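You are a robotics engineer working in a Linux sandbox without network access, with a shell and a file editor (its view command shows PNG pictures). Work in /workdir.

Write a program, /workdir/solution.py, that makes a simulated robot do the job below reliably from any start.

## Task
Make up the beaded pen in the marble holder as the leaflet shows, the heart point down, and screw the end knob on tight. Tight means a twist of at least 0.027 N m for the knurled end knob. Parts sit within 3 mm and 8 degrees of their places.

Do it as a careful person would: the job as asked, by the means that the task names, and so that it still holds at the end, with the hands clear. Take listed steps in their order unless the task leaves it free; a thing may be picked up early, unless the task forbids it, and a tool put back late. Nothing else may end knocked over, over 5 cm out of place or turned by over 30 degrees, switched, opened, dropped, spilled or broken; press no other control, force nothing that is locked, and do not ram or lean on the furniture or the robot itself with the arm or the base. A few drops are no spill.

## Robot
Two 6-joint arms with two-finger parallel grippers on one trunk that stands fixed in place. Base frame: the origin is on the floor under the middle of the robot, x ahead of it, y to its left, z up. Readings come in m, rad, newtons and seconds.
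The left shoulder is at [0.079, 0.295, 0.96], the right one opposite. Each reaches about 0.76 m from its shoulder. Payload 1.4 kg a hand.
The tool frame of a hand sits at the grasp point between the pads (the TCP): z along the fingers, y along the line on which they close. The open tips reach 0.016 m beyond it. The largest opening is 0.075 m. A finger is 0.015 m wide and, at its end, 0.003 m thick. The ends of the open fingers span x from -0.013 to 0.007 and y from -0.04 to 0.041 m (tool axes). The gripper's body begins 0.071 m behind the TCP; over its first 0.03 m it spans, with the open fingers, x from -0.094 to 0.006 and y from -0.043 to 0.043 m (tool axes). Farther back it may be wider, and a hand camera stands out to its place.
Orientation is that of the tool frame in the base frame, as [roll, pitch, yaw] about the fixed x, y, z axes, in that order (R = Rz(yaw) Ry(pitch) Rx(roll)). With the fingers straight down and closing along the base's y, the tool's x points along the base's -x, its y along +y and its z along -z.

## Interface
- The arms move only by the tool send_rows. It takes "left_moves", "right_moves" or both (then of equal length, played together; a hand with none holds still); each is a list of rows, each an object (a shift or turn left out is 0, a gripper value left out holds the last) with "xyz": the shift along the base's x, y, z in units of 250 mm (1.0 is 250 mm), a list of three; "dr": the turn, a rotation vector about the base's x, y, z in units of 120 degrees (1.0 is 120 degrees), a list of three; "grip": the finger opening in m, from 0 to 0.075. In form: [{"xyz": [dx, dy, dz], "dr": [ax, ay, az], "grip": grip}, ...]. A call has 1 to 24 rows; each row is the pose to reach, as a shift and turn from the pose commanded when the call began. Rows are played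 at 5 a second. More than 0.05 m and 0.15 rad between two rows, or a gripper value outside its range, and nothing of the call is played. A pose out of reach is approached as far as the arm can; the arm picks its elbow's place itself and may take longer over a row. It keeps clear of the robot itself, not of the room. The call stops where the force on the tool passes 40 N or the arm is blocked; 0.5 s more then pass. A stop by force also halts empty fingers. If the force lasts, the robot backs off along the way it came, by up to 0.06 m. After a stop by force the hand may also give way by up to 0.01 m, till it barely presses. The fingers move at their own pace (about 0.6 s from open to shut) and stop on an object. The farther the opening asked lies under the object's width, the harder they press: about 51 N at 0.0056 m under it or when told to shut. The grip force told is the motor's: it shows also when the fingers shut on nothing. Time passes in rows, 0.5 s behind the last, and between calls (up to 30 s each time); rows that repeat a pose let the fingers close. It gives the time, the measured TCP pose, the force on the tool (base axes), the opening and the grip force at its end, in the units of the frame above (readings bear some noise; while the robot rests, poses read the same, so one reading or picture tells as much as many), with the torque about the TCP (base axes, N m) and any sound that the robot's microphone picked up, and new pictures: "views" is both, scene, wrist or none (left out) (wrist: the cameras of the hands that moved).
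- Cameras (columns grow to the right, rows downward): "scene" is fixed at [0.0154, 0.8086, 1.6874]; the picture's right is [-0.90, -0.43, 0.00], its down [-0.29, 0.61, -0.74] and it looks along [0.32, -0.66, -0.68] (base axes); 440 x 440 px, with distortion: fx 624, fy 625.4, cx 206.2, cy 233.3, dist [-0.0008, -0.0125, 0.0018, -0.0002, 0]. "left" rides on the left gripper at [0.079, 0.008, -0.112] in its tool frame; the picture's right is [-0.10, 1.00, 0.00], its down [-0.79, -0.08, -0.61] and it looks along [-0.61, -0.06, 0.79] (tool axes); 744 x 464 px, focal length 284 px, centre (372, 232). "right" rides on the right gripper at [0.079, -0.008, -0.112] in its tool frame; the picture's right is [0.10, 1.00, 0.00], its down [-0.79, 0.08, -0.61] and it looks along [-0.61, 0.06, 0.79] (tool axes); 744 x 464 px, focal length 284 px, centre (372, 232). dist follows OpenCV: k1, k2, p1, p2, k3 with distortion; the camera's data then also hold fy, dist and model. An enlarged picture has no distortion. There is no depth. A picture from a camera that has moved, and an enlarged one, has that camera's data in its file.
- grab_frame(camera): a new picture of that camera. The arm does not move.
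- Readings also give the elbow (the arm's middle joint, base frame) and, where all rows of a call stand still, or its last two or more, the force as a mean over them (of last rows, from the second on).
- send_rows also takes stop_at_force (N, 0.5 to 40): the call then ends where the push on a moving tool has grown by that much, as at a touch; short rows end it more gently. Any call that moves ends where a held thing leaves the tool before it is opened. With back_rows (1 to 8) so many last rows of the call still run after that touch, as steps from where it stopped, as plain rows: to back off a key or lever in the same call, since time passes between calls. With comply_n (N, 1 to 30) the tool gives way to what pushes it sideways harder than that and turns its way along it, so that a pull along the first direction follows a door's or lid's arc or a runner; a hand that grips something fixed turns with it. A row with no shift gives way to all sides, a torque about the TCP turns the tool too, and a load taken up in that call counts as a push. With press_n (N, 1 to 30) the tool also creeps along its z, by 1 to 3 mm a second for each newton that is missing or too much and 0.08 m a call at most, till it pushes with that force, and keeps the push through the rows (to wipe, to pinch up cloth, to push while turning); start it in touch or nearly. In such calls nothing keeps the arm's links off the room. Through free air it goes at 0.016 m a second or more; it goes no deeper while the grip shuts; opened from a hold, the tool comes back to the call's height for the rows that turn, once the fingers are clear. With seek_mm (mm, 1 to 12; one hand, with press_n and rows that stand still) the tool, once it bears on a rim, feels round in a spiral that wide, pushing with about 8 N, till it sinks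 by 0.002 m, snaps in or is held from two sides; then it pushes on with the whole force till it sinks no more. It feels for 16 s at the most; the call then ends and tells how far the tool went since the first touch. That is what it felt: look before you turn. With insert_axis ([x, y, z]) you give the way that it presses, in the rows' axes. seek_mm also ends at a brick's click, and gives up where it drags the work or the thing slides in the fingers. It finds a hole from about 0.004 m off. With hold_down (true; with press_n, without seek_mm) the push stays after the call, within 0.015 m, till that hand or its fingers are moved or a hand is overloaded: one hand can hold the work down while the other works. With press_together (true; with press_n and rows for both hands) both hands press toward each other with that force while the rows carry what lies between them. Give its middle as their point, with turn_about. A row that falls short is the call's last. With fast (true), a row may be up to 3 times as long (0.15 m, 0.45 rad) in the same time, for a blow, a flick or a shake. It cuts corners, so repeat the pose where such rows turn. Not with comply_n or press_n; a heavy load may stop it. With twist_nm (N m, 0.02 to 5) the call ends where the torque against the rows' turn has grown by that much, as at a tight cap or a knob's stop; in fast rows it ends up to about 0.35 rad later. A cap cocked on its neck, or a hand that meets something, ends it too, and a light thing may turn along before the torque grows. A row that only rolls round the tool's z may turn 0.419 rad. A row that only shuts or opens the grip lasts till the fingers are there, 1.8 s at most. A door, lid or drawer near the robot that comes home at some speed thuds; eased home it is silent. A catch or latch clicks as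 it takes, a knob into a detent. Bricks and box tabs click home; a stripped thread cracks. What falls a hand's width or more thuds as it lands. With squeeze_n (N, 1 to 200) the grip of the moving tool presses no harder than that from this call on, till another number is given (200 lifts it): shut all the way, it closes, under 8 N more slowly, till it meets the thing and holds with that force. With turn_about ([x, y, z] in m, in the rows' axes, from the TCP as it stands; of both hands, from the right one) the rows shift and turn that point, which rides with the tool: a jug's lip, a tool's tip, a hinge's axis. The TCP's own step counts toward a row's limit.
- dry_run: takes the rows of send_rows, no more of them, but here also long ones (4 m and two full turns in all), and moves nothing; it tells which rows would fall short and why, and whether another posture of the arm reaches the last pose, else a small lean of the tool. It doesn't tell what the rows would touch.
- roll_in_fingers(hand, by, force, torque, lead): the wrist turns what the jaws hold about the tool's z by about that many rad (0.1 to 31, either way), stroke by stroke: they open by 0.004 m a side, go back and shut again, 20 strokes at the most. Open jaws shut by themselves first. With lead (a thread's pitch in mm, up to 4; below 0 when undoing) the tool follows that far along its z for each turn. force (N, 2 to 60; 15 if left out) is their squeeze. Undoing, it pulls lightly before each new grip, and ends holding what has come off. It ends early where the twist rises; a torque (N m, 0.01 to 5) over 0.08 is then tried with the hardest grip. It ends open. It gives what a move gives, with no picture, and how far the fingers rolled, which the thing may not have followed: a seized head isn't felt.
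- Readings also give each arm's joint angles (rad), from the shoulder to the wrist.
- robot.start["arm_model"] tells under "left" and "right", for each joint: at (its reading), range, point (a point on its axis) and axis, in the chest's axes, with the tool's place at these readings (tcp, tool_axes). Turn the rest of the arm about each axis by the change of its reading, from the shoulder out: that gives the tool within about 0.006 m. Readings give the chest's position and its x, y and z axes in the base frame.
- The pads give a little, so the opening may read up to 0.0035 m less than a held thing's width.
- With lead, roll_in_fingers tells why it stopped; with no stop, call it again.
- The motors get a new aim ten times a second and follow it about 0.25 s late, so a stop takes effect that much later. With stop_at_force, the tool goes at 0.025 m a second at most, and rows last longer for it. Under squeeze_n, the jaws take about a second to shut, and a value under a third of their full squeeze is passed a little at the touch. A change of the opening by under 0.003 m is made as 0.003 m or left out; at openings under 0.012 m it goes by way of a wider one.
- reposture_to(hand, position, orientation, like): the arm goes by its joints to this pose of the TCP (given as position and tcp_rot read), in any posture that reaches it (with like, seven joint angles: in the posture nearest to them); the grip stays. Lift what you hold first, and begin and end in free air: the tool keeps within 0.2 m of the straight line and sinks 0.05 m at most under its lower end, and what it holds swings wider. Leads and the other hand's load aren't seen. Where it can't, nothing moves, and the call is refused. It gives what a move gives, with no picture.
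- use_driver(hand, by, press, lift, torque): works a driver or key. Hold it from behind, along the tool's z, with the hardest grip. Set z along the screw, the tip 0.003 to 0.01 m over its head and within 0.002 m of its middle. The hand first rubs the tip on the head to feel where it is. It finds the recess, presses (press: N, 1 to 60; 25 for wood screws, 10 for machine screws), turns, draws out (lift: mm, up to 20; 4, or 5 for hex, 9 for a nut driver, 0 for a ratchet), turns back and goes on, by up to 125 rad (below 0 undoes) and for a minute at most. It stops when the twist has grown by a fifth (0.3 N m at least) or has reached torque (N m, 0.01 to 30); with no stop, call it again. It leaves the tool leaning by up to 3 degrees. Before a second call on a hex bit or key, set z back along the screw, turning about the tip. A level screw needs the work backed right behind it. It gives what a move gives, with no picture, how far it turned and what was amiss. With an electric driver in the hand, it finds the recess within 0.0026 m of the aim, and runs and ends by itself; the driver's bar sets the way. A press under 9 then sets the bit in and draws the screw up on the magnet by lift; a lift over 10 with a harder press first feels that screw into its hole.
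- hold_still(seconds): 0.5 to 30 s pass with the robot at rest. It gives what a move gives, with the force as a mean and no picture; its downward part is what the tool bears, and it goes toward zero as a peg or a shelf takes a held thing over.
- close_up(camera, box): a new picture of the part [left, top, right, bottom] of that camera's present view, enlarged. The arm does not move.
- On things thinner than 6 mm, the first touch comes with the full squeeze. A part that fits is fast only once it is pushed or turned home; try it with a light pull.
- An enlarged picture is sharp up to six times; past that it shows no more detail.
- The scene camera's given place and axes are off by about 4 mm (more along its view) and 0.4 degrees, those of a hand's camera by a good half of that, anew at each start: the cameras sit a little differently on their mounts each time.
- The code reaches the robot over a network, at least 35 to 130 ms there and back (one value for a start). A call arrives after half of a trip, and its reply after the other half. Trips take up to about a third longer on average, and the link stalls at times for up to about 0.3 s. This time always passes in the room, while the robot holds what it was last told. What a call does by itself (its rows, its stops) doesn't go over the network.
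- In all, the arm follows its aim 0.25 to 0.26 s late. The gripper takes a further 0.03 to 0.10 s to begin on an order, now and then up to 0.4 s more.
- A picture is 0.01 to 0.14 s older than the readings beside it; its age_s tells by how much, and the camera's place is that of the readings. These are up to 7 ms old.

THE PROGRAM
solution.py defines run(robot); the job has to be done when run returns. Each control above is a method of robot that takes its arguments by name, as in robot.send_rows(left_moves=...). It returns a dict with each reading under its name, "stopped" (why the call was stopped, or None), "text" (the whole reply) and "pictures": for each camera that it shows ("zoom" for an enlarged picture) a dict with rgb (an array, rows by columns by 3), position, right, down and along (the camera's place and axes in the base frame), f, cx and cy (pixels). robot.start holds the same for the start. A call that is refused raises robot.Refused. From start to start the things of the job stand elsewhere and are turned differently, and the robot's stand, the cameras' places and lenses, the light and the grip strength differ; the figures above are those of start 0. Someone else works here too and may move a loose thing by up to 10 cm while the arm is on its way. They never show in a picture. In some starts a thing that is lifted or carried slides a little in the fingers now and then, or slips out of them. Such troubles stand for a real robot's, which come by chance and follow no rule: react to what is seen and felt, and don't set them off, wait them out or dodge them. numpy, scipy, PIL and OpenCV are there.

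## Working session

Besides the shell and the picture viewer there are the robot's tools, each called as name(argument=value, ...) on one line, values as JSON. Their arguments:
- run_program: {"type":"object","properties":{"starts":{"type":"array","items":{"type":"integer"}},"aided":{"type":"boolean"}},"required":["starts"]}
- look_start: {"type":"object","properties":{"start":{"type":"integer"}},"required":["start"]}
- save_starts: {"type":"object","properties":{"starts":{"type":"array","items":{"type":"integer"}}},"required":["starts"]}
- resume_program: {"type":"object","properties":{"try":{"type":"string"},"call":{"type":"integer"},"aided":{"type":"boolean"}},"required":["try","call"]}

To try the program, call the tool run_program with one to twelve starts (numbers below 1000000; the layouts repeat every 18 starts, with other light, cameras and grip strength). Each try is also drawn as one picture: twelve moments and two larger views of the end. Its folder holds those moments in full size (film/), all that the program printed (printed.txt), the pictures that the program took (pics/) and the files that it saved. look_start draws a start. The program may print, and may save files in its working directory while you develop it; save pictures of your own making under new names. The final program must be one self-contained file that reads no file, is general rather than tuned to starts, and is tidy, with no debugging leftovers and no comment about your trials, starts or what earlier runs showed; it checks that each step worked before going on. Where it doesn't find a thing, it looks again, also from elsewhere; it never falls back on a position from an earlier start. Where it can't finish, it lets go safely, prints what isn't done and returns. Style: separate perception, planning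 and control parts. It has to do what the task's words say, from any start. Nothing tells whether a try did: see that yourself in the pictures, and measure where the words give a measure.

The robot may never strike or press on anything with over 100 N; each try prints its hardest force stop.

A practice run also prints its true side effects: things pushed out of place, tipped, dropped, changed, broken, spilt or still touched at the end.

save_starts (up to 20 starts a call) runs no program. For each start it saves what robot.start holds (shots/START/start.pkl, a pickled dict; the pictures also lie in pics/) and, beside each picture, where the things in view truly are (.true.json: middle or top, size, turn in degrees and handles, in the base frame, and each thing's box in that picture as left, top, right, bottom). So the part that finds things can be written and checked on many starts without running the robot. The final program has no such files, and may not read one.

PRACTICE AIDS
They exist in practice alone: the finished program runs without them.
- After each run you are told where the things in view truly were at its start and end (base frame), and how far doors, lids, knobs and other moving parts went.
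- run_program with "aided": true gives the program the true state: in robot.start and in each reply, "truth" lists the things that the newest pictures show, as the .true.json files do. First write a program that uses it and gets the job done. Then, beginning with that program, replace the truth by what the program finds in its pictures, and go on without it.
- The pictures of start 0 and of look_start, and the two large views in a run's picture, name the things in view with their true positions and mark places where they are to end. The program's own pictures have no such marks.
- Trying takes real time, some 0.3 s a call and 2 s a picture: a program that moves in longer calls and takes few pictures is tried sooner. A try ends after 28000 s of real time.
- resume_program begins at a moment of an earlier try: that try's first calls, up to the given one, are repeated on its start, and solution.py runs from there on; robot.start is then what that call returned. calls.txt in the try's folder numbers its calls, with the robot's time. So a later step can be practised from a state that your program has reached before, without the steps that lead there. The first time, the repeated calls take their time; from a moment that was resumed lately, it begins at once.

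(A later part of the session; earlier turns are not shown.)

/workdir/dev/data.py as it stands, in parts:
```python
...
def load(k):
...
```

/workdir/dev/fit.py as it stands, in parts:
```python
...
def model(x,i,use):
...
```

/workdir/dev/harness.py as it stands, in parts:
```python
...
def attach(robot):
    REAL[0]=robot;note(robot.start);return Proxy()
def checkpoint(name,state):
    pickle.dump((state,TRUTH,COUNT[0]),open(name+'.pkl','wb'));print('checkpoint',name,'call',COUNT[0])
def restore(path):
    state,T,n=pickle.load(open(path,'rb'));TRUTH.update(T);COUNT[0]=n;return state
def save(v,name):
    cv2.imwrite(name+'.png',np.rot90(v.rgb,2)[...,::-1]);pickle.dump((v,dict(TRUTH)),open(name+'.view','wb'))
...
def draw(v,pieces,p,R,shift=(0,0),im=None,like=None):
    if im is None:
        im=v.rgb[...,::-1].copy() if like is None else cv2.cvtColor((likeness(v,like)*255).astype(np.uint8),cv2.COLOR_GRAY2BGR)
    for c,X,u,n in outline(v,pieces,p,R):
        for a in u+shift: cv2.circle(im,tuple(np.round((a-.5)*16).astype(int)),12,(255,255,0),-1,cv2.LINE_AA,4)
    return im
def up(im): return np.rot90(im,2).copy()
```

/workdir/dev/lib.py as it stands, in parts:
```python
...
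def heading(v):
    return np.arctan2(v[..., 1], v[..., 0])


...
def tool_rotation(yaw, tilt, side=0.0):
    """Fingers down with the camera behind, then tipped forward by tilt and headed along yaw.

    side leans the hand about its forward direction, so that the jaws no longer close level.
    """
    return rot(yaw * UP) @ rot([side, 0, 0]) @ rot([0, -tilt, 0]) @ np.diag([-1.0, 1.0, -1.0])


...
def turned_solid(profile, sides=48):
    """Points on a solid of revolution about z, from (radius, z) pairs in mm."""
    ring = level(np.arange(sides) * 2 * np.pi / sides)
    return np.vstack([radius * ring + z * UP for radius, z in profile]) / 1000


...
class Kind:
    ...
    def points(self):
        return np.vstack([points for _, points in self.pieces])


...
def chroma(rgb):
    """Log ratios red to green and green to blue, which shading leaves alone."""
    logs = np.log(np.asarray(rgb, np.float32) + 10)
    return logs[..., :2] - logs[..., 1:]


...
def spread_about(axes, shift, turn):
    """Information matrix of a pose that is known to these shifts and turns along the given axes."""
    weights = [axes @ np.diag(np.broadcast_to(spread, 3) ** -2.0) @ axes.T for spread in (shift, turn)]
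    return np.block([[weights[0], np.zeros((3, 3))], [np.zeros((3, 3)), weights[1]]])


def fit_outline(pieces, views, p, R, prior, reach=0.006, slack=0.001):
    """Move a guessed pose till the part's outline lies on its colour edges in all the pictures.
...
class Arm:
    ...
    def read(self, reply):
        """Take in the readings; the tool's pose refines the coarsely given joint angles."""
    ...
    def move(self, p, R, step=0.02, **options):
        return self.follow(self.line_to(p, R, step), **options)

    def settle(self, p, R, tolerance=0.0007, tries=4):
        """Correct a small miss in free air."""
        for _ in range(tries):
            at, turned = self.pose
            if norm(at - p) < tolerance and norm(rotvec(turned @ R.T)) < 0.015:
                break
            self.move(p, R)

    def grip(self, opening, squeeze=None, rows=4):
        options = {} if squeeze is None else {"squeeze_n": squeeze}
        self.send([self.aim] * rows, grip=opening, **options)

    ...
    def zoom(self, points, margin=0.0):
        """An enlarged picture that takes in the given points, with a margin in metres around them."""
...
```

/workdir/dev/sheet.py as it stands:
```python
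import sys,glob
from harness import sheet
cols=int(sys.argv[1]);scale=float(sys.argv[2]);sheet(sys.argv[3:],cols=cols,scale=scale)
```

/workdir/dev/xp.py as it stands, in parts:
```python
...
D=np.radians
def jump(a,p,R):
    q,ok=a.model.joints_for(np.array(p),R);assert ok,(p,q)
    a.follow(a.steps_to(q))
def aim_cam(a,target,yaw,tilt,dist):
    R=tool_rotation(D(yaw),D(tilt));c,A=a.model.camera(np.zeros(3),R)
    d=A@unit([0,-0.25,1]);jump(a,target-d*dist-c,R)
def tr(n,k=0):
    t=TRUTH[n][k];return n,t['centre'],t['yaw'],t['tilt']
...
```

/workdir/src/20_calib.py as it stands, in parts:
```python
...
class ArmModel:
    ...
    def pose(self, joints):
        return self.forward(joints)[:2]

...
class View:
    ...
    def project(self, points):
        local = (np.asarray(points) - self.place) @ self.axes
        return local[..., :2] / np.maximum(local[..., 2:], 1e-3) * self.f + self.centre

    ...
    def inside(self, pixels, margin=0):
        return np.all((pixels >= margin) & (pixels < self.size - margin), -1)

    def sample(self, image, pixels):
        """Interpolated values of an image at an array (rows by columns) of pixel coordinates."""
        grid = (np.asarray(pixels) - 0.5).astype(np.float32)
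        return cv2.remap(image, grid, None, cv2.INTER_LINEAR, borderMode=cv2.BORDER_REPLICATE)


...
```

```bash
cd /workdir; cat dev/harness.py dev/xp.py dev/data.py dev/exp1.py; cat build.sh; cat solution.py
```

```text
import sys,os,pickle,time
sys.path.insert(0,'/workdir/dev')
from lib import *
import lib
np.set_printoptions(precision=1,suppress=True,linewidth=170)
REAL=[None];TRUTH={};COUNT=[0]
class Proxy:
    def __getattr__(s,n):
        if n.startswith('__'): raise AttributeError(n)
        a=getattr(REAL[0],n)
        if not callable(a): return a
        def f(**k):
            r=a(**k);COUNT[0]+=1;note(r)
            return r
        return f
def note(r):
    T=r.get('truth')
    if T:
        names={t['name'] for t in T}
        for n in names: TRUTH[n]=[t for t in T if t['name']==n]
def attach(robot):
    REAL[0]=robot;note(robot.start);return Proxy()
def checkpoint(name,state):
    pickle.dump((state,TRUTH,COUNT[0]),open(name+'.pkl','wb'));print('checkpoint',name,'call',COUNT[0])
def restore(path):
    state,T,n=pickle.load(open(path,'rb'));TRUTH.update(T);COUNT[0]=n;return state
def save(v,name):
    cv2.imwrite(name+'.png',np.rot90(v.rgb,2)[...,::-1]);pickle.dump((v,dict(TRUTH)),open(name+'.view','wb'))
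def sheet(files,out='/workdir/a.png',cols=2,scale=1.0):
    ims=[cv2.imread(f) if isinstance(f,str) else f for f in files]
    ims=[cv2.resize(i,(int(744*scale),int(464*scale)),interpolation=cv2.INTER_AREA) for i in ims]
    for i,f in zip(ims,files):
        if isinstance(f,str): cv2.putText(i,os.path.basename(f)[:-4],(4,14),0,0.5,(0,255,255))
    while len(ims)%cols: ims.append(ims[0]*0)
    cv2.imwrite(out,np.vstack([np.hstack(ims[i:i+cols]) for i in range(0,len(ims),cols)]))
def ld(n):
    v,T=pickle.load(open(n if n.endswith('.view') else n+'.view','rb'))
    if not hasattr(v,'other_hand'):
        v.other_hand=getattr(v,'other',None) if v.model.side=='right' else None
        v.model.white=np.array([0.02,0.04])
    v.update();return v,T
def draw(v,pieces,p,R,shift=(0,0),im=None,like=None):
    if im is None:
        im=v.rgb[...,::-1].copy() if like is None else cv2.cvtColor((likeness(v,like)*255).astype(np.uint8),cv2.COLOR_GRAY2BGR)
    for c,X,u,n in outline(v,pieces,p,R):
        for a in u+shift: cv2.circle(im,tuple(np.round((a-.5)*16).astype(int)),12,(255,255,0),-1,cv2.LINE_AA,4)
    return im
def up(im): return np.rot90(im,2).copy()
from harness import *
D=np.radians
def jump(a,p,R):
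    q,ok=a.model.joints_for(np.array(p),R);assert ok,(p,q)
    a.follow(a.steps_to(q))
def aim_cam(a,target,yaw,tilt,dist):
    R=tool_rotation(D(yaw),D(tilt));c,A=a.model.camera(np.zeros(3),R)
    d=A@unit([0,-0.25,1]);jump(a,target-d*dist-c,R)
def tr(n,k=0):
    t=TRUTH[n][k];return n,t['centre'],t['yaw'],t['tilt']
def both(L,Rt,c,m,name):
    for a in(L,Rt):
        v=a.zoom(c,m);v.other=(*L.pose,L.opening);save(v,name+a.side[0])
import pickle,glob,sys,os,time
sys.path.insert(0,'/workdir/dev')
from lib import *
np.set_printoptions(precision=2,suppress=True,linewidth=170)
def load(k):
    run=glob.glob(f'/workdir/runs/00[67]_start{k+18}')[0]
    L=pickle.load(open(run+'/log.pkl','rb'));st=L[0];st['pictures']=st['pics']
    truth={}
    for d in L:
        for t in d.get('truth',[]): truth.setdefault((t['name'],tuple(np.round(np.array(t['centre'])/0.004))) ,t)
    T=[]
    for t in truth.values():
        if not any(u['name']==t['name'] and norm(np.array(u['centre'])-t['centre'])<0.01 for u in T): T.append(t)
    M={h:ArmModel(st,h) for h in('left','right')}
    V={tag:[View(M[d['hand']],np.array(d[d['hand']+'_joint angles'])[MOVING_JOINTS],0.075,d['pics'][d['hand']]) for d in L if d['tag']==tag] for tag in('pose','val')}
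    return M,V['pose'],V['val'],T
def cal(k):
    f=f'/workdir/cache/cal{k}.pkl'
    if os.path.exists(f): return pickle.load(open(f,'rb'))
    M,V,W,T=load(k);m=match_features(V);calibrate(list(M.values()),V,m)
    for v in W: v.update()
    out=(M,V,W,T,triangulate_features(V,m));os.makedirs('/workdir/cache',exist_ok=True);pickle.dump(out,open(f,'wb'));return out
import sys
sys.path.insert(0,'/workdir/dev')
from harness import *
from t5 import blob
D=np.radians
POSES=[(0.28,0.36,1.02,10,5,0),(0.39,0.34,0.95,-45,25,0),(0.38,0.24,1.02,35,25,-15),(0.28,0.18,0.94,-10,22,20),(0.39,0.12,0.93,30,20,0),
(0.37,0.06,1.02,-60,5,-10),(0.30,0.0,0.96,0,5,0),(0.38,-0.05,0.98,-30,30,15)]
def jump(a,p,R):
    q,ok=a.model.joints_for(np.array(p),R);assert ok,(p,q)
    a.follow(a.steps_to(q));at,T=a.pose
    print('jump miss',(at-p)*1000,rotvec(T@R.T)*1000)
def run(robot):
    r=attach(robot);L,Rt=Arm(r,'left'),Arm(r,'right');L.partner,Rt.partner=Rt,L
    jump(Rt,[0.24,-0.4,1.0],tool_rotation(0,0));V=[]
    for a,sg in((L,1),(Rt,-1)):
        for x,y,z,yaw,tilt,side in POSES:
            jump(a,[x,y*sg,z],tool_rotation(D(yaw*sg),D(tilt))@rot([D(side*sg),0,0]));V.append(a.look())
        jump(a,[0.24,0.4*sg,1.0],tool_rotation(0,0))
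    print('calib',calibrate([L.model,Rt.model],V,match_features(V)))
    off=[]
    for n in('green bead','purple bead'):
        c=np.array(TRUTH[n][0]['centre']);o=[(v,blob(v,n,c)) for v in V];o=[a for a in o if a[1] is not None]
        off.append(nearest_point(np.array([v.place for v,_ in o]),np.array([v.ray(u) for v,u in o]))-c)
    print(np.array(off)*1000);off=np.mean(off,0)
    checkpoint('survey',(L,Rt,off,V))
    for n in('marble pen holder','pen barrel','purple bead','gold spacer','heart bead','knurled end knob'):
        t=TRUTH[n][0];c=np.array(t['centre'])+off;print(t)
        a=L if c[1]>-0.05 else Rt
        if n[0]=='m': c[2]+=0.022
        yaw=heading(c-a.model.chain.points[0])
        for k,(tilt,h,back) in enumerate([(30,0.03,0.0),(0,0.06,0.06)]):
            p=c+h*UP-back*level(yaw);R=tool_rotation(yaw,D(tilt))
            if not a.model.joints_for(p,R)[1]: p=p-0.04*level(yaw)
            jump(a,p+0.08*UP-0.03*level(yaw),tool_rotation(yaw,D(30)));a.move(p,R)
            print('miss',(a.pose[0]-p)*1000);a.settle(p,R);print('miss',(a.pose[0]-p)*1000,a.droop*1000)
            save(a.zoom(c,0.06 if n[:3]=='pen' else 0.01),n.split()[0]+str(k))
        jump(a,p+0.1*UP-0.05*level(yaw),tool_rotation(yaw,D(30)))
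        if a is Rt: jump(Rt,[0.24,-0.4,1.0],tool_rotation(0,0))
#!/bin/bash
cd /workdir
python3 - "$@" <<'P'
import glob,sys
parts=[open(f).read().strip('\n') for f in sorted(glob.glob('src/*.py'))]
open('dev/lib.py','w').write('\n\n\n'.join(parts)+'\n')
P
import sys
sys.path.insert(0,'/workdir/dev')
from xp import *
def run(robot):
    attach(robot);L,Rt,off,p,R,hole=restore('/workdir/runs/013_start3/hover.pkl')
    p=p+[0.0022,0.002,0];L.settle(p,R)
    for k,d in enumerate((0.012,0.018,0.024,0.028)):
        L.move(p-d*UP,R,step=0.003,free=k==0);print(d,(L.pose[0]-p+d*UP)*1000,L.reply['left_force'],tr('pen barrel'));save(Rt.zoom(hole+0.01*UP,0.02),'i%d'%k)
    L.grip(0.024,rows=6);save(Rt.zoom(hole+0.01*UP,0.02),'i5');print(tr('pen barrel'),tr('marble pen holder'),L.reply['text'][-300:])
    q=L.pose[0]-R[:,2]*0.05+0.02*UP;L.move(q,R);L.move(q+0.1*UP-0.04*R[:,2],tool_rotation(D(-40),D(40)))
    top=np.array(TRUTH['pen barrel'][0]['centre'])+off+0.079*UP
    jump(Rt,np.array([0.3,-0.3,0.98]),tool_rotation(D(30),D(20)))
    c=np.array([0.365,0.039,0.747])+off;R=tool_rotation(heading(c-L.model.chain.points[0]),D(30));p=c-R@[0.001,0,0.011]
    L.grip(0.03);jump(L,p+0.2*UP,R);L.move(p+0.02*UP,R);L.settle(p+0.02*UP,R);L.move(p,R,step=0.005);L.settle(p,R)
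    save(L.zoom(c,0.01),'g0');p0,R0=L.pose;L.grip(0.0,squeeze=15,rows=8);print(L.opening);save(L.zoom(c,0.01),'g1')
    loc=R0.T@(c-p0);L.move(p+0.2*UP,R)
    R=tool_rotation(D(-25),D(30));p=top+0.012*UP-R@loc;jump(L,p+0.03*UP,R);L.move(p,R);L.settle(p,R)
    for k,(yaw,tilt) in enumerate([(65,35),(30,45),(40,60),(100,50)]):
        try: aim_cam(Rt,top,yaw,tilt,0.25)
        except AssertionError: print('no',yaw,tilt);continue
        both(L,Rt,top,0.015,'t%d'%k);print(tr('green bead'),tr('pen barrel'))
    checkpoint('bead',(L,Rt,off,p,R,top))
```

```bash
cd /workdir; cat dev/o1.py dev/o2.py dev/f1.py; ls runs; ls runs/015_start3; cat runs/015_start3/printed.txt | head -60
```

```text
from data import *
from harness import sheet
def calv(k):
    M,V,W,T,cloud,off=cal(k)
    for m in M.values(): m.white=np.zeros(2)
    for v in V+W: v.other_hand=None;v.update()
    return M,V,W,T,cloud,off
def open_mask(v):
    m=np.ones(v.size[::-1],np.uint8)
    for piece in hand_pieces(v.opening):
        cv2.fillConvexPoly(m,cv2.convexHull(np.round(v.project(v.tcp+piece@v.tool.T)).clip(-3000,3000).astype(np.int32)),0)
    return cv2.erode(m,np.ones((9,9))).astype(np.float32)
if __name__=='__main__':
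  rows=[]
  for k in map(int,sys.argv[1:]):
    M,V,W,T,cloud,off=calv(k);row=[]
    X,Y=np.meshgrid(np.arange(0.8,0.2,-0.002),np.arange(0.45,-0.45,-0.002),indexing='ij')
    for h in (0.005,0.044,0.07):
        G=np.stack([X,Y,X*0+0.74+off[2]+h],-1);S=[]
        for v in V:
            u=v.project(G);ok=v.inside(u,2)&(v.sample(open_mask(v),u)>0.9)&(v.depth(G)>0.05)
            S.append(np.where(ok[...,None],v.sample(v.rgb,u),np.nan))
        row.append(np.nan_to_num(np.nanmedian(S,0)).astype(np.uint8))
    rows.append(np.hstack(row))
  cv2.imwrite('/workdir/a.png',np.vstack(rows)[...,::-1])
from o1 import *
tiles=[]
for k in range(18):
    M,V,W,T,cloud,off=calv(k)
    X,Y=np.meshgrid(np.arange(0.78,0.24,-0.003),np.arange(0.42,-0.42,-0.003),indexing='ij')
    G=np.stack([X,Y,X*0+0.74+off[2]+0.008],-1);S=[]
    mid=(X>0.33)&(X<0.52)&(abs(Y-0.05)<0.25)
    for v in V:
        u=v.project(G);ok=v.inside(u,2)&(v.sample(open_mask(v),u)>0.9)&(v.depth(G)>0.05)
        S.append(np.where(ok[...,None],v.sample(cv2.blur(v.rgb,(3,3)),u),np.nan))
    S=np.array(S);C=chroma(S)
    for i in(0,8): C[i:i+8]-=np.nanmedian(np.nanmedian(C[i:i+8],0)[mid],0)
    m=np.nanmedian(C,0);a=np.nan_to_num(np.nanmedian(S,0)).astype(np.uint8)
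    w=np.nan_to_num(m@unit([0.05,0.08]))
    tiles.append(np.hstack([a,cv2.applyColorMap(np.clip(w/0.2*200+55,0,255).astype(np.uint8),cv2.COLORMAP_TURBO)[...,::-1]]))
cv2.imwrite('/workdir/a.png',np.vstack([np.hstack(tiles[i:i+3]) for i in range(0,18,3)])[...,::-1])
from harness import *
os.chdir('/workdir/runs/009_start3');off=np.array([-4,1.2,-3.7])/1000;ims=[]
for n,K,tn in(('purple',PURPLE,'purple bead'),('gold',SPACER,'gold spacer'),('heart',HEART,'heart bead'),('knurled',KNOB,'knurled end knob'),('pen',BARREL,'pen barrel')):
    V=[ld(n+str(k))[0] for k in(0,1)];T=ld(n+'0')[1];t=T[tn][0];c=np.array(t['centre'])+off
    if n=='gold': c=np.array([0.469,0.174,0.744])+off
    R=rot(np.radians(t['yaw'])*UP)
    if K is BARREL: R=R@rot([0,-np.pi/2,0])
    t0=time.time();f=fit_outline(K.pieces,V,c,R,spread_about(np.eye(3),0.01,[0.05,0.05,0.3]),slack=0.0005)
    print(n,(f.p-c)*1000,np.degrees(rotvec(f.R@R.T)),np.round(f.supports,2).tolist(),f.shifts.ravel(),np.sqrt(np.diag(f.doubt))*1000,round(time.time()-t0,2))
    for v,s in zip(V,f.shifts):
        im=up(draw(v,K.pieces,f.p,f.R,s))
        if K is not BARREL: im=im[77:387,124:620]
        ims.append(im)
sheet(ims,cols=3,scale=0.85)
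002_start1
003_start1
004_start1
005_start1
006_start18
006_start19
006_start20
006_start21
006_start22
006_start23
006_start24
006_start25
006_start26
007_start27
007_start28
007_start29
007_start30
007_start31
007_start32
007_start33
007_start34
007_start35
008_start3
009_start3
010_start3
011_start3
012_start3
013_start3
014_start3
015_start3
bead.pkl
calls.txt
film
film.png
g0.png
g0.view
g1.png
g1.view
i0.png
i0.view
i1.png
i1.view
i2.png
i2.view
i3.png
i3.view
i5.png
i5.view
pics
printed.txt
solution.py
t0l.png
t0l.view
t0r.png
t0r.view
t1l.png
t1l.view
t1r.png
t1r.view
t2l.png
t2l.view
t2r.png
t2r.view
t3l.png
t3l.view
t3r.png
t3r.view
0.012 [ 0.1  0.4 -1.3] [-1.1, 0.8, 0.9] ('pen barrel', [0.487, 0.096, 0.85], -51.0, 0)
0.018 [-0.1  0.1  0.6] [0.0, -0.2, 0.6] ('pen barrel', [0.487, 0.095, 0.846], -52.0, 0)
0.024 [-0.5  0.   0.3] [-2.1, 0.7, 1.3] ('pen barrel', [0.486, 0.095, 0.839], -52.0, 0)
0.028 [-0.7  0.  -1.1] [-1.4, 0.4, 0.0] ('pen barrel', [0.486, 0.095, 0.834], -52.0, 0)
('pen barrel', [0.487, 0.095, 0.827], -51.0, 0) ('marble pen holder', [0.486, 0.095, 0.762], 9.0, 0) 749
right_gripper_force: 0.0
right_joint angles: [0.689, 0.613, 0.0, 1.353, 0.611, 1.395, -0.344]
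right_elbow: [0.193, -0.191, 1.1759]
left joints allow a turn about the tool's z of: [1.745, -2.269]
chest position: [0.0001, 0.0, 0.9601]
chest axes: [[1.0, 0.0, 0.0], [0.0, 1.0, 0.0], [0.0, 0.0, 1.0]]
0.0103
('green bead', [0.484, 0.092, 0.919], -124.0, 6) ('pen barrel', [0.487, 0.095, 0.827], -51.0, 0)
('green bead', [0.484, 0.092, 0.919], -125.0, 6) ('pen barrel', [0.487, 0.095, 0.827], -51.0, 0)
('green bead', [0.484, 0.092, 0.919], -125.0, 6) ('pen barrel', [0.487, 0.095, 0.827], -51.0, 0)
('green bead', [0.484, 0.092, 0.919], -125.0, 6) ('pen barrel', [0.487, 0.095, 0.827], -51.0, 0)
checkpoint bead call 103
```

View /workdir/start0/pics/000_scene.png

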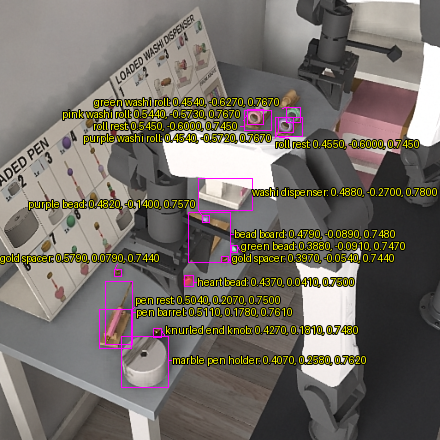

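```bash
cd /workdir; cat > dev/q.py <<'E'
from harness import *
st,T,n=pickle.load(open('/workdir/runs/015_start3/bead.pkl','rb'))
for k,v in T.items():
    for t in v: print({a:b for a,b in t.items() if a not in('box','boxes')})
print(st[2:])
print(st[0].__dict__.keys())
E
python3 dev/q.py; tail -5 runs/015_start3/calls.txt | cut -c1-400; python3 dev/sheet.py 2 0.8 runs/015_start3/t1l.png runs/015_start3/t1r.png runs/009_start3/knurled0.png runs/009_start3/heart0.png
```

```text
{'name': 'heart bead', 'centre': [0.574, 0.023, 0.75], 'size': [0.026, 0.011, 0.02], 'yaw': 65.0, 'tilt': 0, 'foot_top_z': [0.74, 0.76]}
{'name': 'marble pen holder', 'centre': [0.486, 0.095, 0.762], 'size': [0.08, 0.08, 0.044], 'yaw': 9.0, 'tilt': 0, 'foot_top_z': [0.74, 0.784]}
{'name': 'pen barrel', 'centre': [0.487, 0.095, 0.827], 'size': [0.01, 0.012, 0.158], 'yaw': -51.0, 'tilt': 0, 'foot_top_z': [0.748, 0.906]}
{'name': 'leaflet', 'centre': [0.704, 0.09, 0.883], 'size': [0.42, 0.145, 0.287], 'yaw': -90.0, 'tilt': 0, 'foot_top_z': [0.74, 1.027]}
{'name': 'leaflet', 'centre': [0.703, -0.35, 0.883], 'size': [0.42, 0.145, 0.287], 'yaw': -90.0, 'tilt': 0, 'foot_top_z': [0.74, 1.027]}
{'name': 'purple bead', 'centre': [0.57, -0.102, 0.747], 'size': [0.016, 0.016, 0.014], 'yaw': 118.0, 'tilt': 0, 'foot_top_z': [0.74, 0.754]}
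{'name': 'bead board', 'centre': [0.485, -0.06, 0.748], 'size': [0.136, 0.1, 0.017], 'yaw': -90.0, 'tilt': 0, 'foot_top_z': [0.74, 0.757]}
{'name': 'pen rest', 'centre': [0.419, 0.313, 0.75], 'size': [0.08, 0.036, 0.02], 'yaw': -85.0, 'tilt': 0, 'foot_top_z': [0.74, 0.76]}
{'name': 'washi dispenser', 'centre': [0.487, -0.22, 0.78], 'size': [0.11, 0.105, 0.08], 'yaw': -90.0, 'tilt': 0, 'foot_top_z': [0.74, 0.82]}
{'name': 'knurled end knob', 'centre': [0.497, 0.216, 0.748], 'size': [0.014, 0.014, 0.016], 'yaw': 128.0, 'tilt': 0, 'foot_top_z': [0.74, 0.756]}
{'name': 'green bead', 'centre': [0.484, 0.092, 0.919], 'size': [0.016, 0.016, 0.014], 'yaw': -125.0, 'tilt': 6, 'foot_top_z': [0.91, 0.927]}
{'name': 'gold spacer', 'centre': [0.469, 0.174, 0.744], 'size': [0.014, 0.014, 0.008], 'yaw': -113.0, 'tilt': 0, 'foot_top_z': [0.74, 0.748]}
{'name': 'gold spacer', 'centre': [0.398, 0.009, 0.744], 'size': [0.014, 0.014, 0.008], 'yaw': 2.0, 'tilt': 0, 'foot_top_z': [0.74, 0.748]}
{'name': 'pink washi roll', 'centre': [0.544, -0.523, 0.767], 'size': [0.038, 0.038, 0.015], 'yaw': 0.0, 'tilt': 90, 'foot_top_z': [0.747, 0.787]}
{'name': 'roll rest', 'centre': [0.545, -0.55, 0.745], 'size': [0.095, 0.044, 0.011], 'yaw': -90.0, 'tilt': 0, 'foot_top_z': [0.74, 0.751]}
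{'name': 'purple washi roll', 'centre': [0.454, -0.523, 0.767], 'size': [0.038, 0.038, 0.015], 'yaw': 0.0, 'tilt': 90, 'foot_top_z': [0.747, 0.787]}
{'name': 'green washi roll', 'centre': [0.454, -0.578, 0.767], 'size': [0.038, 0.038, 0.015], 'yaw': 0.0, 'tilt': 90, 'foot_top_z': [0.747, 0.787]}
{'name': 'wooden spindle', 'centre': [0.499, -0.669, 0.76], 'size': [0.024, 0.024, 0.076], 'yaw': 0.0, 'tilt': 90, 'foot_top_z': [0.747, 0.773]}
(array([-0.,  0., -0.]), array([0.5, 0.1, 0.9]), array([[-0.8,  0.4,  0.5],
       [ 0.4,  0.9, -0.2],
       [-0.5,  0. , -0.9]]), array([0.5, 0.1, 0.9]))
dict_keys(['robot', 'side', 'model', 'joints', 'motors', 'opening', 'reply', 'aim', 'droop', 'partner', 'lag'])
99 177.7 s close_up
100 177.9 s close_up
101 182.3 s send_rows
102 182.4 s close_up
103 182.5 s close_up
```

View /workdir/a.png

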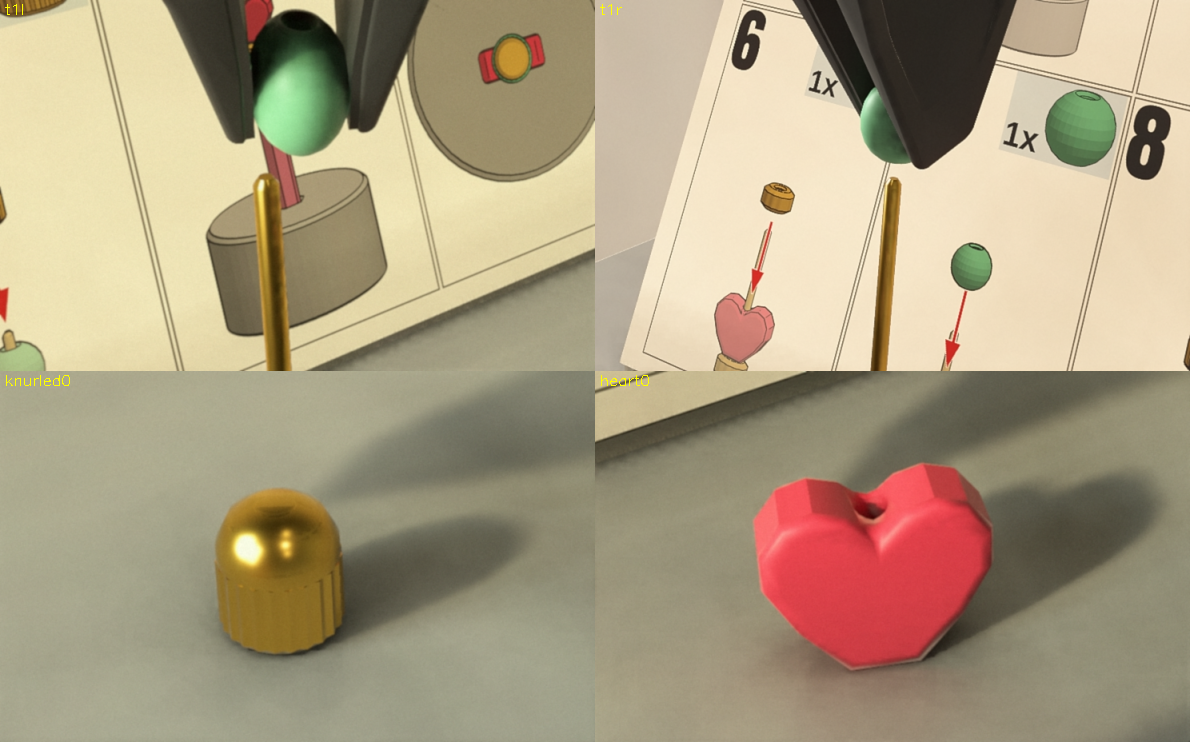

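```bash
cd /workdir; cat >> dev/xp.py <<'E'
ROD=(("gold",turned_solid([(1.3,55),(1.3,78.4),(0.7,79)],16)),)
def whiten(L,Rt):
    V=pickle.load(open('/workdir/runs/009_start3/survey.pkl','rb'))[0][3]
    G=np.stack(np.meshgrid(np.arange(0.35,0.52,0.01),np.arange(-0.1,0.3,0.01),[0.737]),-1).reshape(1,-1,3)
    for a in(L,Rt):
        C=[]
        for v in V:
            if v.model.side==a.side:
                u=v.project(G);C.append(chroma(v.sample(v.rgb,u))[v.inside(u)])
        a.model.white=np.median(np.vstack(C),0)
def measure(W,O,K,pen,loc,locR,name=None):
    """returns pen centre, part p, part R"""
    top=pen+0.079*UP;p,R=W.pose
    V=[a.zoom([top-0.015*UP,p+R@loc],0.012) for a in(W,O)]
    f=fit_outline(ROD,V,pen,np.eye(3),spread_about(np.eye(3),0.004,0.003),reach=0.006,slack=[0.0003,0.003])
    for v,s in zip(V,f.shifts): v.centre=v.centre+s
    g=fit_outline(K.pieces,V,p+R@loc,R@locR,spread_about(np.eye(3),0.004,0.05),reach=0.005,slack=0.00005)
    print(name,'rod',(f.p-pen)*1000,np.round(f.supports,2).tolist(),f.shifts.ravel(),'part-top',(g.p-f.p-0.079*UP)*1000,np.degrees(g.R[:,2]),np.round(g.supports,2).tolist(),'loc',R.T@(g.p-p)*1000)
    if name:
        for v,s in zip(V,'wo'):
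            im=draw(v,ROD,f.p,f.R);draw(v,K.pieces,g.p,g.R,im=im);cv2.imwrite(name+s+'.png',up(im))
    return f.p,g.p,g.R
E
cat > solution.py <<'E'
import sys
sys.path.insert(0,'/workdir/dev')
from xp import *
def run(robot):
    attach(robot);L,Rt,off,p,R,top=restore('/workdir/runs/015_start3/bead.pkl');whiten(L,Rt)
    pen=top-0.079*UP
    aim_cam(Rt,top,30,45,0.25)
    loc=np.array([0.001,0,0.011]);locR=R.T
    for k in range(3):
        pen,c,A=measure(L,Rt,GREEN,pen,loc,locR,'m%d'%k);p,R=L.pose;loc=R.T@(c-p)
        L.move(p+pen+0.079*UP+0.010*UP-c,R)
    p,R=L.pose
    for d in(0.004,0.008,0.012,0.02,0.04,0.06):
        L.move(p-d*UP,R,step=0.003,free=False);print(d,(L.pose[0]-p+d*UP)*1000,L.reply['left_force']);save(Rt.zoom(L.pose[0],0.03),'d%d'%(d*1000));print(tr('green bead'),tr('pen barrel'))
    L.grip(0.026,rows=6);save(Rt.zoom(L.pose[0],0.03),'e');print(tr('green bead'),tr('pen barrel'))
    p,R=L.pose;L.move(p-0.05*R[:,2]+0.02*UP,R);L.move(p-0.06*R[:,2]+0.08*UP,R)
    c=np.array(TRUTH['knurled end knob'][0]['centre'])+off
    R=tool_rotation(D(-25),D(25));loc=np.array([0.002,0,0.009]);p=c-R@loc
    jump(L,p+0.18*UP,R);L.move(p+0.02*UP,R);L.settle(p+0.02*UP,R)
    v=L.zoom(c,0.01);f=fit_outline(KNOB.pieces,[v],c,np.eye(3),spread_about(np.eye(3),[0.005,0.005,0.001],0.01));print('knob',(f.p-c)*1000,f.supports);c=f.p;p=c-R@loc
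    L.move(p,R,step=0.005);L.settle(p,R);save(L.zoom(c,0.01),'k0');L.grip(0.0,squeeze=6,rows=10);print(L.opening,L.reply['left_gripper_force']);save(L.zoom(c,0.01),'k1');print(tr('knurled end knob'))
    L.move(p+0.19*UP,R);p=pen+0.079*UP+0.014*UP-R@loc;L.move(p,R);L.settle(p,R);locR=R.T
    for k in range(3):
        pen,c,A=measure(L,Rt,KNOB,pen,loc,locR,'n%d'%k);p,R=L.pose;loc=R.T@(c-p);print(tr('knurled end knob'),tr('pen barrel'))
        L.move(p+pen+0.079*UP+0.011*UP-c,R)
    checkpoint('knob',(L,Rt,off,pen,loc,locR))
E
```

```text
(no output)
```

resume_program(try="015_start3", call=103, aided=true)

```text
start 3: the program crashed; ended at 208 s after 25 calls; force stops 0; side effects: none; picture: runs/016_start3/film.png
truly, at the start (base frame, m): marble pen holder middle [0.486, 0.095, 0.762], turned 9.0 degrees; pen barrel middle [0.421, 0.284, 0.761], turned 95.0 degrees; purple bead middle [0.57, -0.102, 0.747], turned 118.0 degrees; gold spacer middle [0.469, 0.174, 0.744], turned -113.0 degrees; heart bead middle [0.574, 0.023, 0.75], turned 65.0 degrees; gold spacer middle [0.398, 0.009, 0.744], turned 2.0 degrees; green bead middle [0.365, 0.039, 0.747], turned -165.0 degrees; knurled end knob middle [0.497, 0.216, 0.748], turned 128.0 degrees; washi dispenser middle [0.487, -0.22, 0.78], turned -90.0 degrees; bead board middle [0.485, -0.06, 0.748], turned -90.0 degrees; pen rest middle [0.419, 0.313, 0.75], turned -85.0 degrees
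truly, at the end (base frame, m): marble pen holder middle [0.488, 0.095, 0.762], turned 9.0 degrees; pen barrel middle [0.487, 0.095, 0.827], turned -51.0 degrees; gold spacer middle [0.469, 0.174, 0.744], turned -113.0 degrees; heart bead middle [0.574, 0.023, 0.75], turned 65.0 degrees; gold spacer middle [0.398, 0.009, 0.744], turned 2.0 degrees; green bead middle [0.438, 0.073, 0.747], turned 29.0 degrees; knurled end knob middle [0.497, 0.216, 0.748], turned 128.0 degrees; leaflet middle [0.704, 0.09, 0.883], turned -90.0 degrees; bead board middle [0.485, -0.06, 0.748], turned -90.0 degrees; pen rest middle [0.419, 0.313, 0.75], turned -85.0 degrees; washi dispenser middle [0.487, -0.22, 0.78], turned -90.0 degrees
.  -1.6 12. ] [-0.1 -0.1 57.3] [0.44, 1.0] loc [2.6 2.8 9.6]
m1 rod [-1.   0.4 -0.2] [0.93, 0.95] [ -0.1  -0.1 -29.6  -6.7] part-top [-1. -1. 10.] [ 0.5  0.2 57.3] [0.5, 1.0] loc [3.  2.7 8.2]
m2 rod [-0.  -0.4  0.8] [0.95, 0.95] [ -0.2  -0.1 -27.9  -7.1] part-top [-0.6  1.2  9. ] [ 0.3  0.2 57.3] [0.39, 1.0] loc [3.4 2.9 8.3]
0.004 [ 1.1 -0.4  2.1] [-1.0, -0.5, 0.7]
('green bead', [0.485, 0.094, 0.913], -125.0, 6) ('pen barrel', [0.487, 0.095, 0.827], -51.0, 1)
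0.008 [ 2.3 -1.   3.4] [-2.4, 1.4, -0.2]
('green bead', [0.487, 0.093, 0.911], -135.0, 3) ('pen barrel', [0.489, 0.095, 0.827], -51.0, 3)
0.012 [ 3.8 -1.7  6.9] [-1.9, 0.2, 0.8]
('green bead', [0.489, 0.092, 0.911], -135.0, 2) ('pen barrel', [0.489, 0.095, 0.827], -51.0, 3)
0.02 [ 6.8 -3.1 13.7] [-1.1, 0.2, 4.5]
('green bead', [0.492, 0.091, 0.91], -135.0, 3) ('pen barrel', [0.491, 0.094, 0.827], -51.0, 5)
0.04 [12.4 -5.7 34. ] [-3.4, 0.7, 4.8]
('green bead', [0.498, 0.088, 0.911], -135.0, 4) ('pen barrel', [0.494, 0.093, 0.829], -51.0, 7)
0.06 [13.8 -6.4 54.5] [0.5, -0.4, 5.7]
('green bead', [0.499, 0.087, 0.912], -135.0, 4) ('pen barrel', [0.495, 0.092, 0.829], -51.0, 7)
('green bead', [0.438, 0.073, 0.747], 29.0, 97) ('pen barrel', [0.487, 0.095, 0.827], -51.0, 0)
Traceback (most recent call last):
  File "solution.py", line 16, in run
    p,R=L.pose;L.move(p-0.05*R[:,2]+0.02*UP,R);L.move(p-0.06*R[:,2]+0.08*UP,R)
               ~~~~~~^^^^^^^^^^^^^^^^^^^^^^^^^
  File "/workdir/dev/lib.py", line 685, in move
    return self.follow(self.line_to(p, R, step), **options)
           ~~~~~~~~~~~^^^^^^^^^^^^^^^^^^^^^^^^^^^^^^^^^^^^^
  File "/workdir/dev/lib.py", line 662, in follow
    stopped = self.send(aims + [aims[-1], aims[-1], eased], **options)
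  File "/workdir/dev/lib.py", line 641, in send
    self.take_reply(self.robot.send_rows(**{self.side + "_moves": rows}, **options))
                    ~~~~~~~~~~~~~~~~~~~~^^^^^^^^^^^^^^^^^^^^^^^^^^^^^^^^^^^^^^^^^^^
  File "/workdir/dev/harness.py", line 13, in f
    r=a(**k);COUNT[0]+=1;note(r)
Refused: row 1 steps farther than a row can; nothing moved
```

```bash
cd /workdir; head -3 runs/016_start3/printed.txt; cd runs/016_start3; python3 ../../dev/sheet.py 3 0.7 m0w.png m1w.png m2w.png m0o.png m1o.png m2o.png d4.png d8.png d20.png
```

```text
m0 rod [-0.4  4.1  0.5] [0.93, 0.94] [ -0.   -0.1 -23.5  -3.6] part-top [-0.  -1.6 12. ] [-0.1 -0.1 57.3] [0.44, 1.0] loc [2.6 2.8 9.6]
m1 rod [-1.   0.4 -0.2] [0.93, 0.95] [ -0.1  -0.1 -29.6  -6.7] part-top [-1. -1. 10.] [ 0.5  0.2 57.3] [0.5, 1.0] loc [3.  2.7 8.2]
m2 rod [-0.  -0.4  0.8] [0.95, 0.95] [ -0.2  -0.1 -27.9  -7.1] part-top [-0.6  1.2  9. ] [ 0.3  0.2 57.3] [0.39, 1.0] loc [3.4 2.9 8.3]
```

View /workdir/a.png

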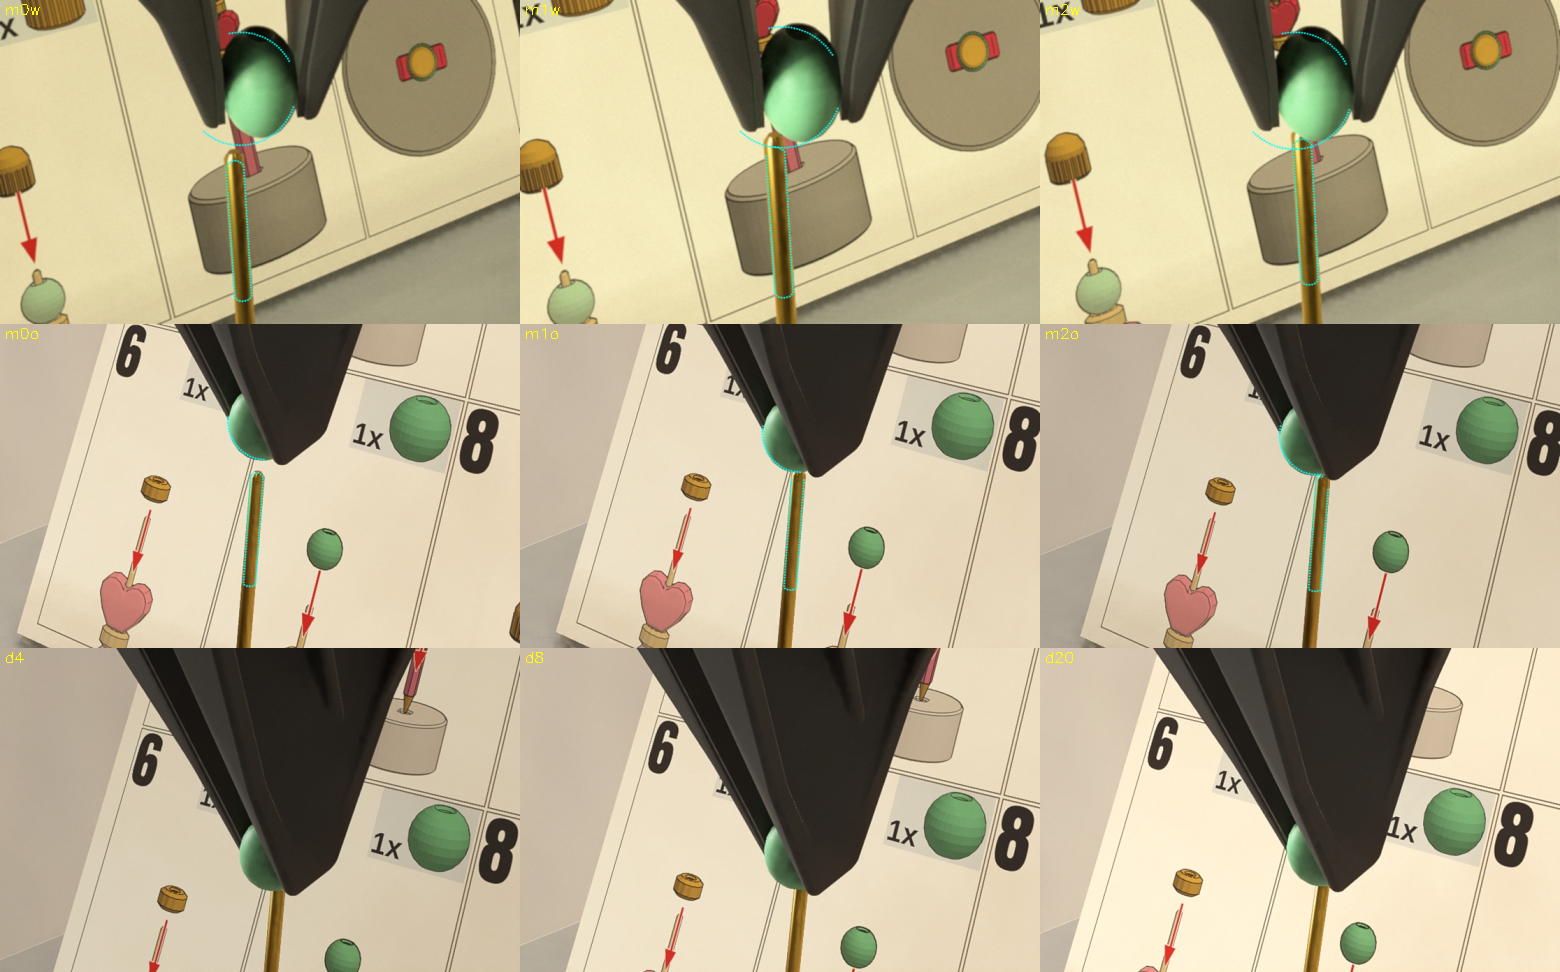

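```bash
cd /workdir
python3 - <<'E'
s=open('/workdir/dev/xp.py').read()
s=s.replace("spread_about(np.eye(3),0.004,0.05),reach=0.005","spread_about(R,[0.003,0.0007,0.003],0.05),reach=0.004")
s+='''
def pick(a,K,c,R,loc,name,squeeze,opening=0.03):
    p=c-R@loc;a.grip(opening)
    jump(a,p+0.19*UP,R);a.move(p+0.02*UP,R);a.settle(p+0.02*UP,R)
    v=a.zoom(c,0.01);f=fit_outline(K.pieces,[v],c,np.eye(3),spread_about(np.eye(3),[0.005,0.005,0.0005],0.01),slack=0.0001);print(name,(f.p-c)*1000,f.supports);c=f.p;p=c-R@loc
    a.move(p,R,step=0.005);a.settle(p,R);save(a.zoom(c,0.01),name+'0');print('miss',(a.pose[0]-p)*1000);a.grip(0.0,squeeze=squeeze,rows=10);print(a.opening,a.reply[a.side+'_gripper_force']);save(a.zoom(c,0.01),name+'1')
    a.move(p+0.19*UP,R)
def align(W,O,K,pen,loc,R,name,n=3):
    p=pen+(0.079+K.height/2+0.006)*UP-R@loc;W.move(p+0.01*UP,R);W.move(p,R);W.settle(p,R);locR=R.T
    for k in range(n):
        pen,c,A=measure(W,O,K,pen,loc,locR,name+'%d'%k);p,R0=W.pose;loc=R0.T@(c-p)
        p=pen+(0.079+K.height/2+0.003)*UP-R@loc;W.move(p,R);W.settle(p,R,0.0005)
    pen,c,A=measure(W,O,K,pen,loc,locR,name+'f')
    return pen,loc,p
'''
open('/workdir/dev/xp.py','w').write(s)
E
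cat > solution.py <<'E'
import sys
sys.path.insert(0,'/workdir/dev')
from xp import *
def run(robot):
    attach(robot);L,Rt,off,p,R,hole=restore('/workdir/runs/013_start3/hover.pkl');whiten(L,Rt)
    p=p+[0.0022,0.002,0];L.settle(p,R)
    for k,d in enumerate((0.012,0.018,0.024,0.028)):
        L.move(p-d*UP,R,step=0.003,free=k==0)
    L.grip(0.024,rows=6);Rt.zoom(hole+0.01*UP,0.02)
    q=L.pose[0]-R[:,2]*0.05+0.02*UP;L.move(q,R);L.move(q+0.1*UP-0.04*R[:,2],tool_rotation(D(-40),D(40)))
    pen=np.array(TRUTH['pen barrel'][0]['centre'])+off+[0,0.004,0];top=pen+0.079*UP
    jump(Rt,np.array([0.3,-0.3,0.98]),tool_rotation(D(30),D(20)))
    checkpoint('pen',(L,Rt,off,pen))
    c=np.array([0.365,0.039,0.747])+off;R=tool_rotation(heading(c-L.model.chain.points[0]),D(30));loc=np.array([0.0035,0,0.011])
    pick(L,GREEN,c,R,loc,'g',3);print(tr('green bead'))
    aim_cam(Rt,top,30,45,0.25);R=tool_rotation(D(-25),D(30))
    pen,loc,p=align(L,Rt,GREEN,pen,loc,R,'m')
    for d in(0.004,0.008,0.012,0.02,0.04,0.06):
        L.move(p-d*UP,R,step=0.003,free=False);print(d,(L.pose[0]-p+d*UP)*1000,L.reply['left_force']);save(Rt.zoom(L.pose[0],0.03),'d%d'%(d*1000));print(tr('green bead'),tr('pen barrel'))
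        if (L.pose[0]-p)[2]+d>0.005: return
    L.grip(0.026,rows=6);save(Rt.zoom(L.pose[0],0.03),'e');print(tr('green bead'),tr('pen barrel'))
    p,R=L.pose;L.move(p-0.05*R[:,2]+0.02*UP,R);L.move(p-0.06*R[:,2]+0.08*UP,R)
    checkpoint('green',(L,Rt,off,pen))
    c=np.array([0.497,0.216,0.748])+off;R=tool_rotation(D(-25),D(25));loc=np.array([0.003,0,0.009])
    pick(L,KNOB,c,R,loc,'k',6);print(tr('knurled end knob'))
    pen,loc,p=align(L,Rt,KNOB,pen,loc,R,'n');print(tr('knurled end knob'),tr('pen barrel'))
    checkpoint('knob',(L,Rt,off,pen,loc,p,R))
E
```

```text
(no output)
```

resume_program(try="013_start3", call=58, aided=true)

```text
start 3: the program ran to its end; ended at 196 s after 57 calls; force stops 0; side effects: bp green is still touched; picture: runs/017_start3/film.png
truly, at the start (base frame, m): marble pen holder middle [0.486, 0.095, 0.762], turned 9.0 degrees; pen barrel middle [0.421, 0.284, 0.761], turned 95.0 degrees; purple bead middle [0.57, -0.102, 0.747], turned 118.0 degrees; gold spacer middle [0.469, 0.174, 0.744], turned -113.0 degrees; heart bead middle [0.574, 0.023, 0.75], turned 65.0 degrees; gold spacer middle [0.398, 0.009, 0.744], turned 2.0 degrees; green bead middle [0.365, 0.039, 0.747], turned -165.0 degrees; knurled end knob middle [0.497, 0.216, 0.748], turned 128.0 degrees; washi dispenser middle [0.487, -0.22, 0.78], turned -90.0 degrees; bead board middle [0.485, -0.06, 0.748], turned -90.0 degrees; pen rest middle [0.419, 0.313, 0.75], turned -85.0 degrees
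truly, at the end (base frame, m): marble pen holder middle [0.486, 0.095, 0.762], turned 9.0 degrees; pen barrel middle [0.488, 0.095, 0.827], turned -51.0 degrees; purple bead middle [0.57, -0.102, 0.747], turned 118.0 degrees; gold spacer middle [0.469, 0.174, 0.744], turned -113.0 degrees; heart bead middle [0.574, 0.023, 0.75], turned 65.0 degrees; gold spacer middle [0.398, 0.009, 0.744], turned 2.0 degrees; green bead middle [0.488, 0.093, 0.913], turned -137.0 degrees; knurled end knob middle [0.497, 0.216, 0.748], turned 128.0 degrees; leaflet middle [0.704, 0.09, 0.883], turned -90.0 degrees; bead board middle [0.485, -0.06, 0.748], turned -90.0 degrees; washi dispenser middle [0.487, -0.22, 0.78], turned -90.0 degrees; pen rest middle [0.419, 0.313, 0.75], turned -85.0 degrees; leaflet middle [0.703, -0.35, 0.883], turned -90.0 degrees
checkpoint pen call 71
g [1.4 0.3 0.7] [np.float64(1.0)]
miss [-0.   0.3 -0.1]
0.013 5.2
('green bead', [0.364, 0.038, 0.936], -164.0, 1)
m0 rod [-0.8 -0.4  0.3] [0.92, 0.95] [ -0.1  -0.2 -18.4  -0.1] part-top [ 1.   2.3 13.1] [-0.2 -0.3 57.3] [0.6, 0.23] loc [ 4.1  1.5 10.3]
m1 rod [0.  0.8 0.2] [0.93, 0.95] [ -0.1  -0.1 -21.5  -4.4] part-top [-0.8 -0.8  9.8] [-0.  -0.1 57.3] [0.55, 0.33] loc [ 4.5  1.6 10. ]
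m2 rod [ 0.1 -0.1 -0.3] [0.91, 0.95] [ -0.1  -0.2 -22.4  -0.5] part-top [ 0.9 -0.1 11.5] [-0.2 -0.3 57.3] [0.55, 0.26] loc [ 4.3  1.6 10.2]
mf rod [-0.2 -0.   0.1] [0.92, 0.96] [ -0.2  -0.2 -23.7  -1.7] part-top [ 0.3  0.3 10.1] [-0.2 -0.3 57.3] [0.55, 0.23] loc [ 4.3  1.6 10.2]
0.004 [ 1.2 -0.4  1.3] [1.2, -0.5, 1.9]
('green bead', [0.484, 0.095, 0.913], -147.0, 2) ('pen barrel', [0.487, 0.095, 0.827], -51.0, 0)
0.008 [ 3.8 -1.6  5. ] [-0.6, -0.5, 1.3]
('green bead', [0.487, 0.093, 0.913], -146.0, 3) ('pen barrel', [0.488, 0.095, 0.827], -51.0, 2)
0.012 [ 4.8 -2.3  7.4] [-1.5, 1.9, 1.0]
('green bead', [0.488, 0.093, 0.913], -137.0, 9) ('pen barrel', [0.488, 0.095, 0.827], -51.0, 2)
```

```bash
cd /workdir/runs/017_start3; python3 ../../dev/sheet.py 3 0.7 g0.png g1.png mfw.png m0o.png mfo.png d4.png
```

```text
(no output)
```

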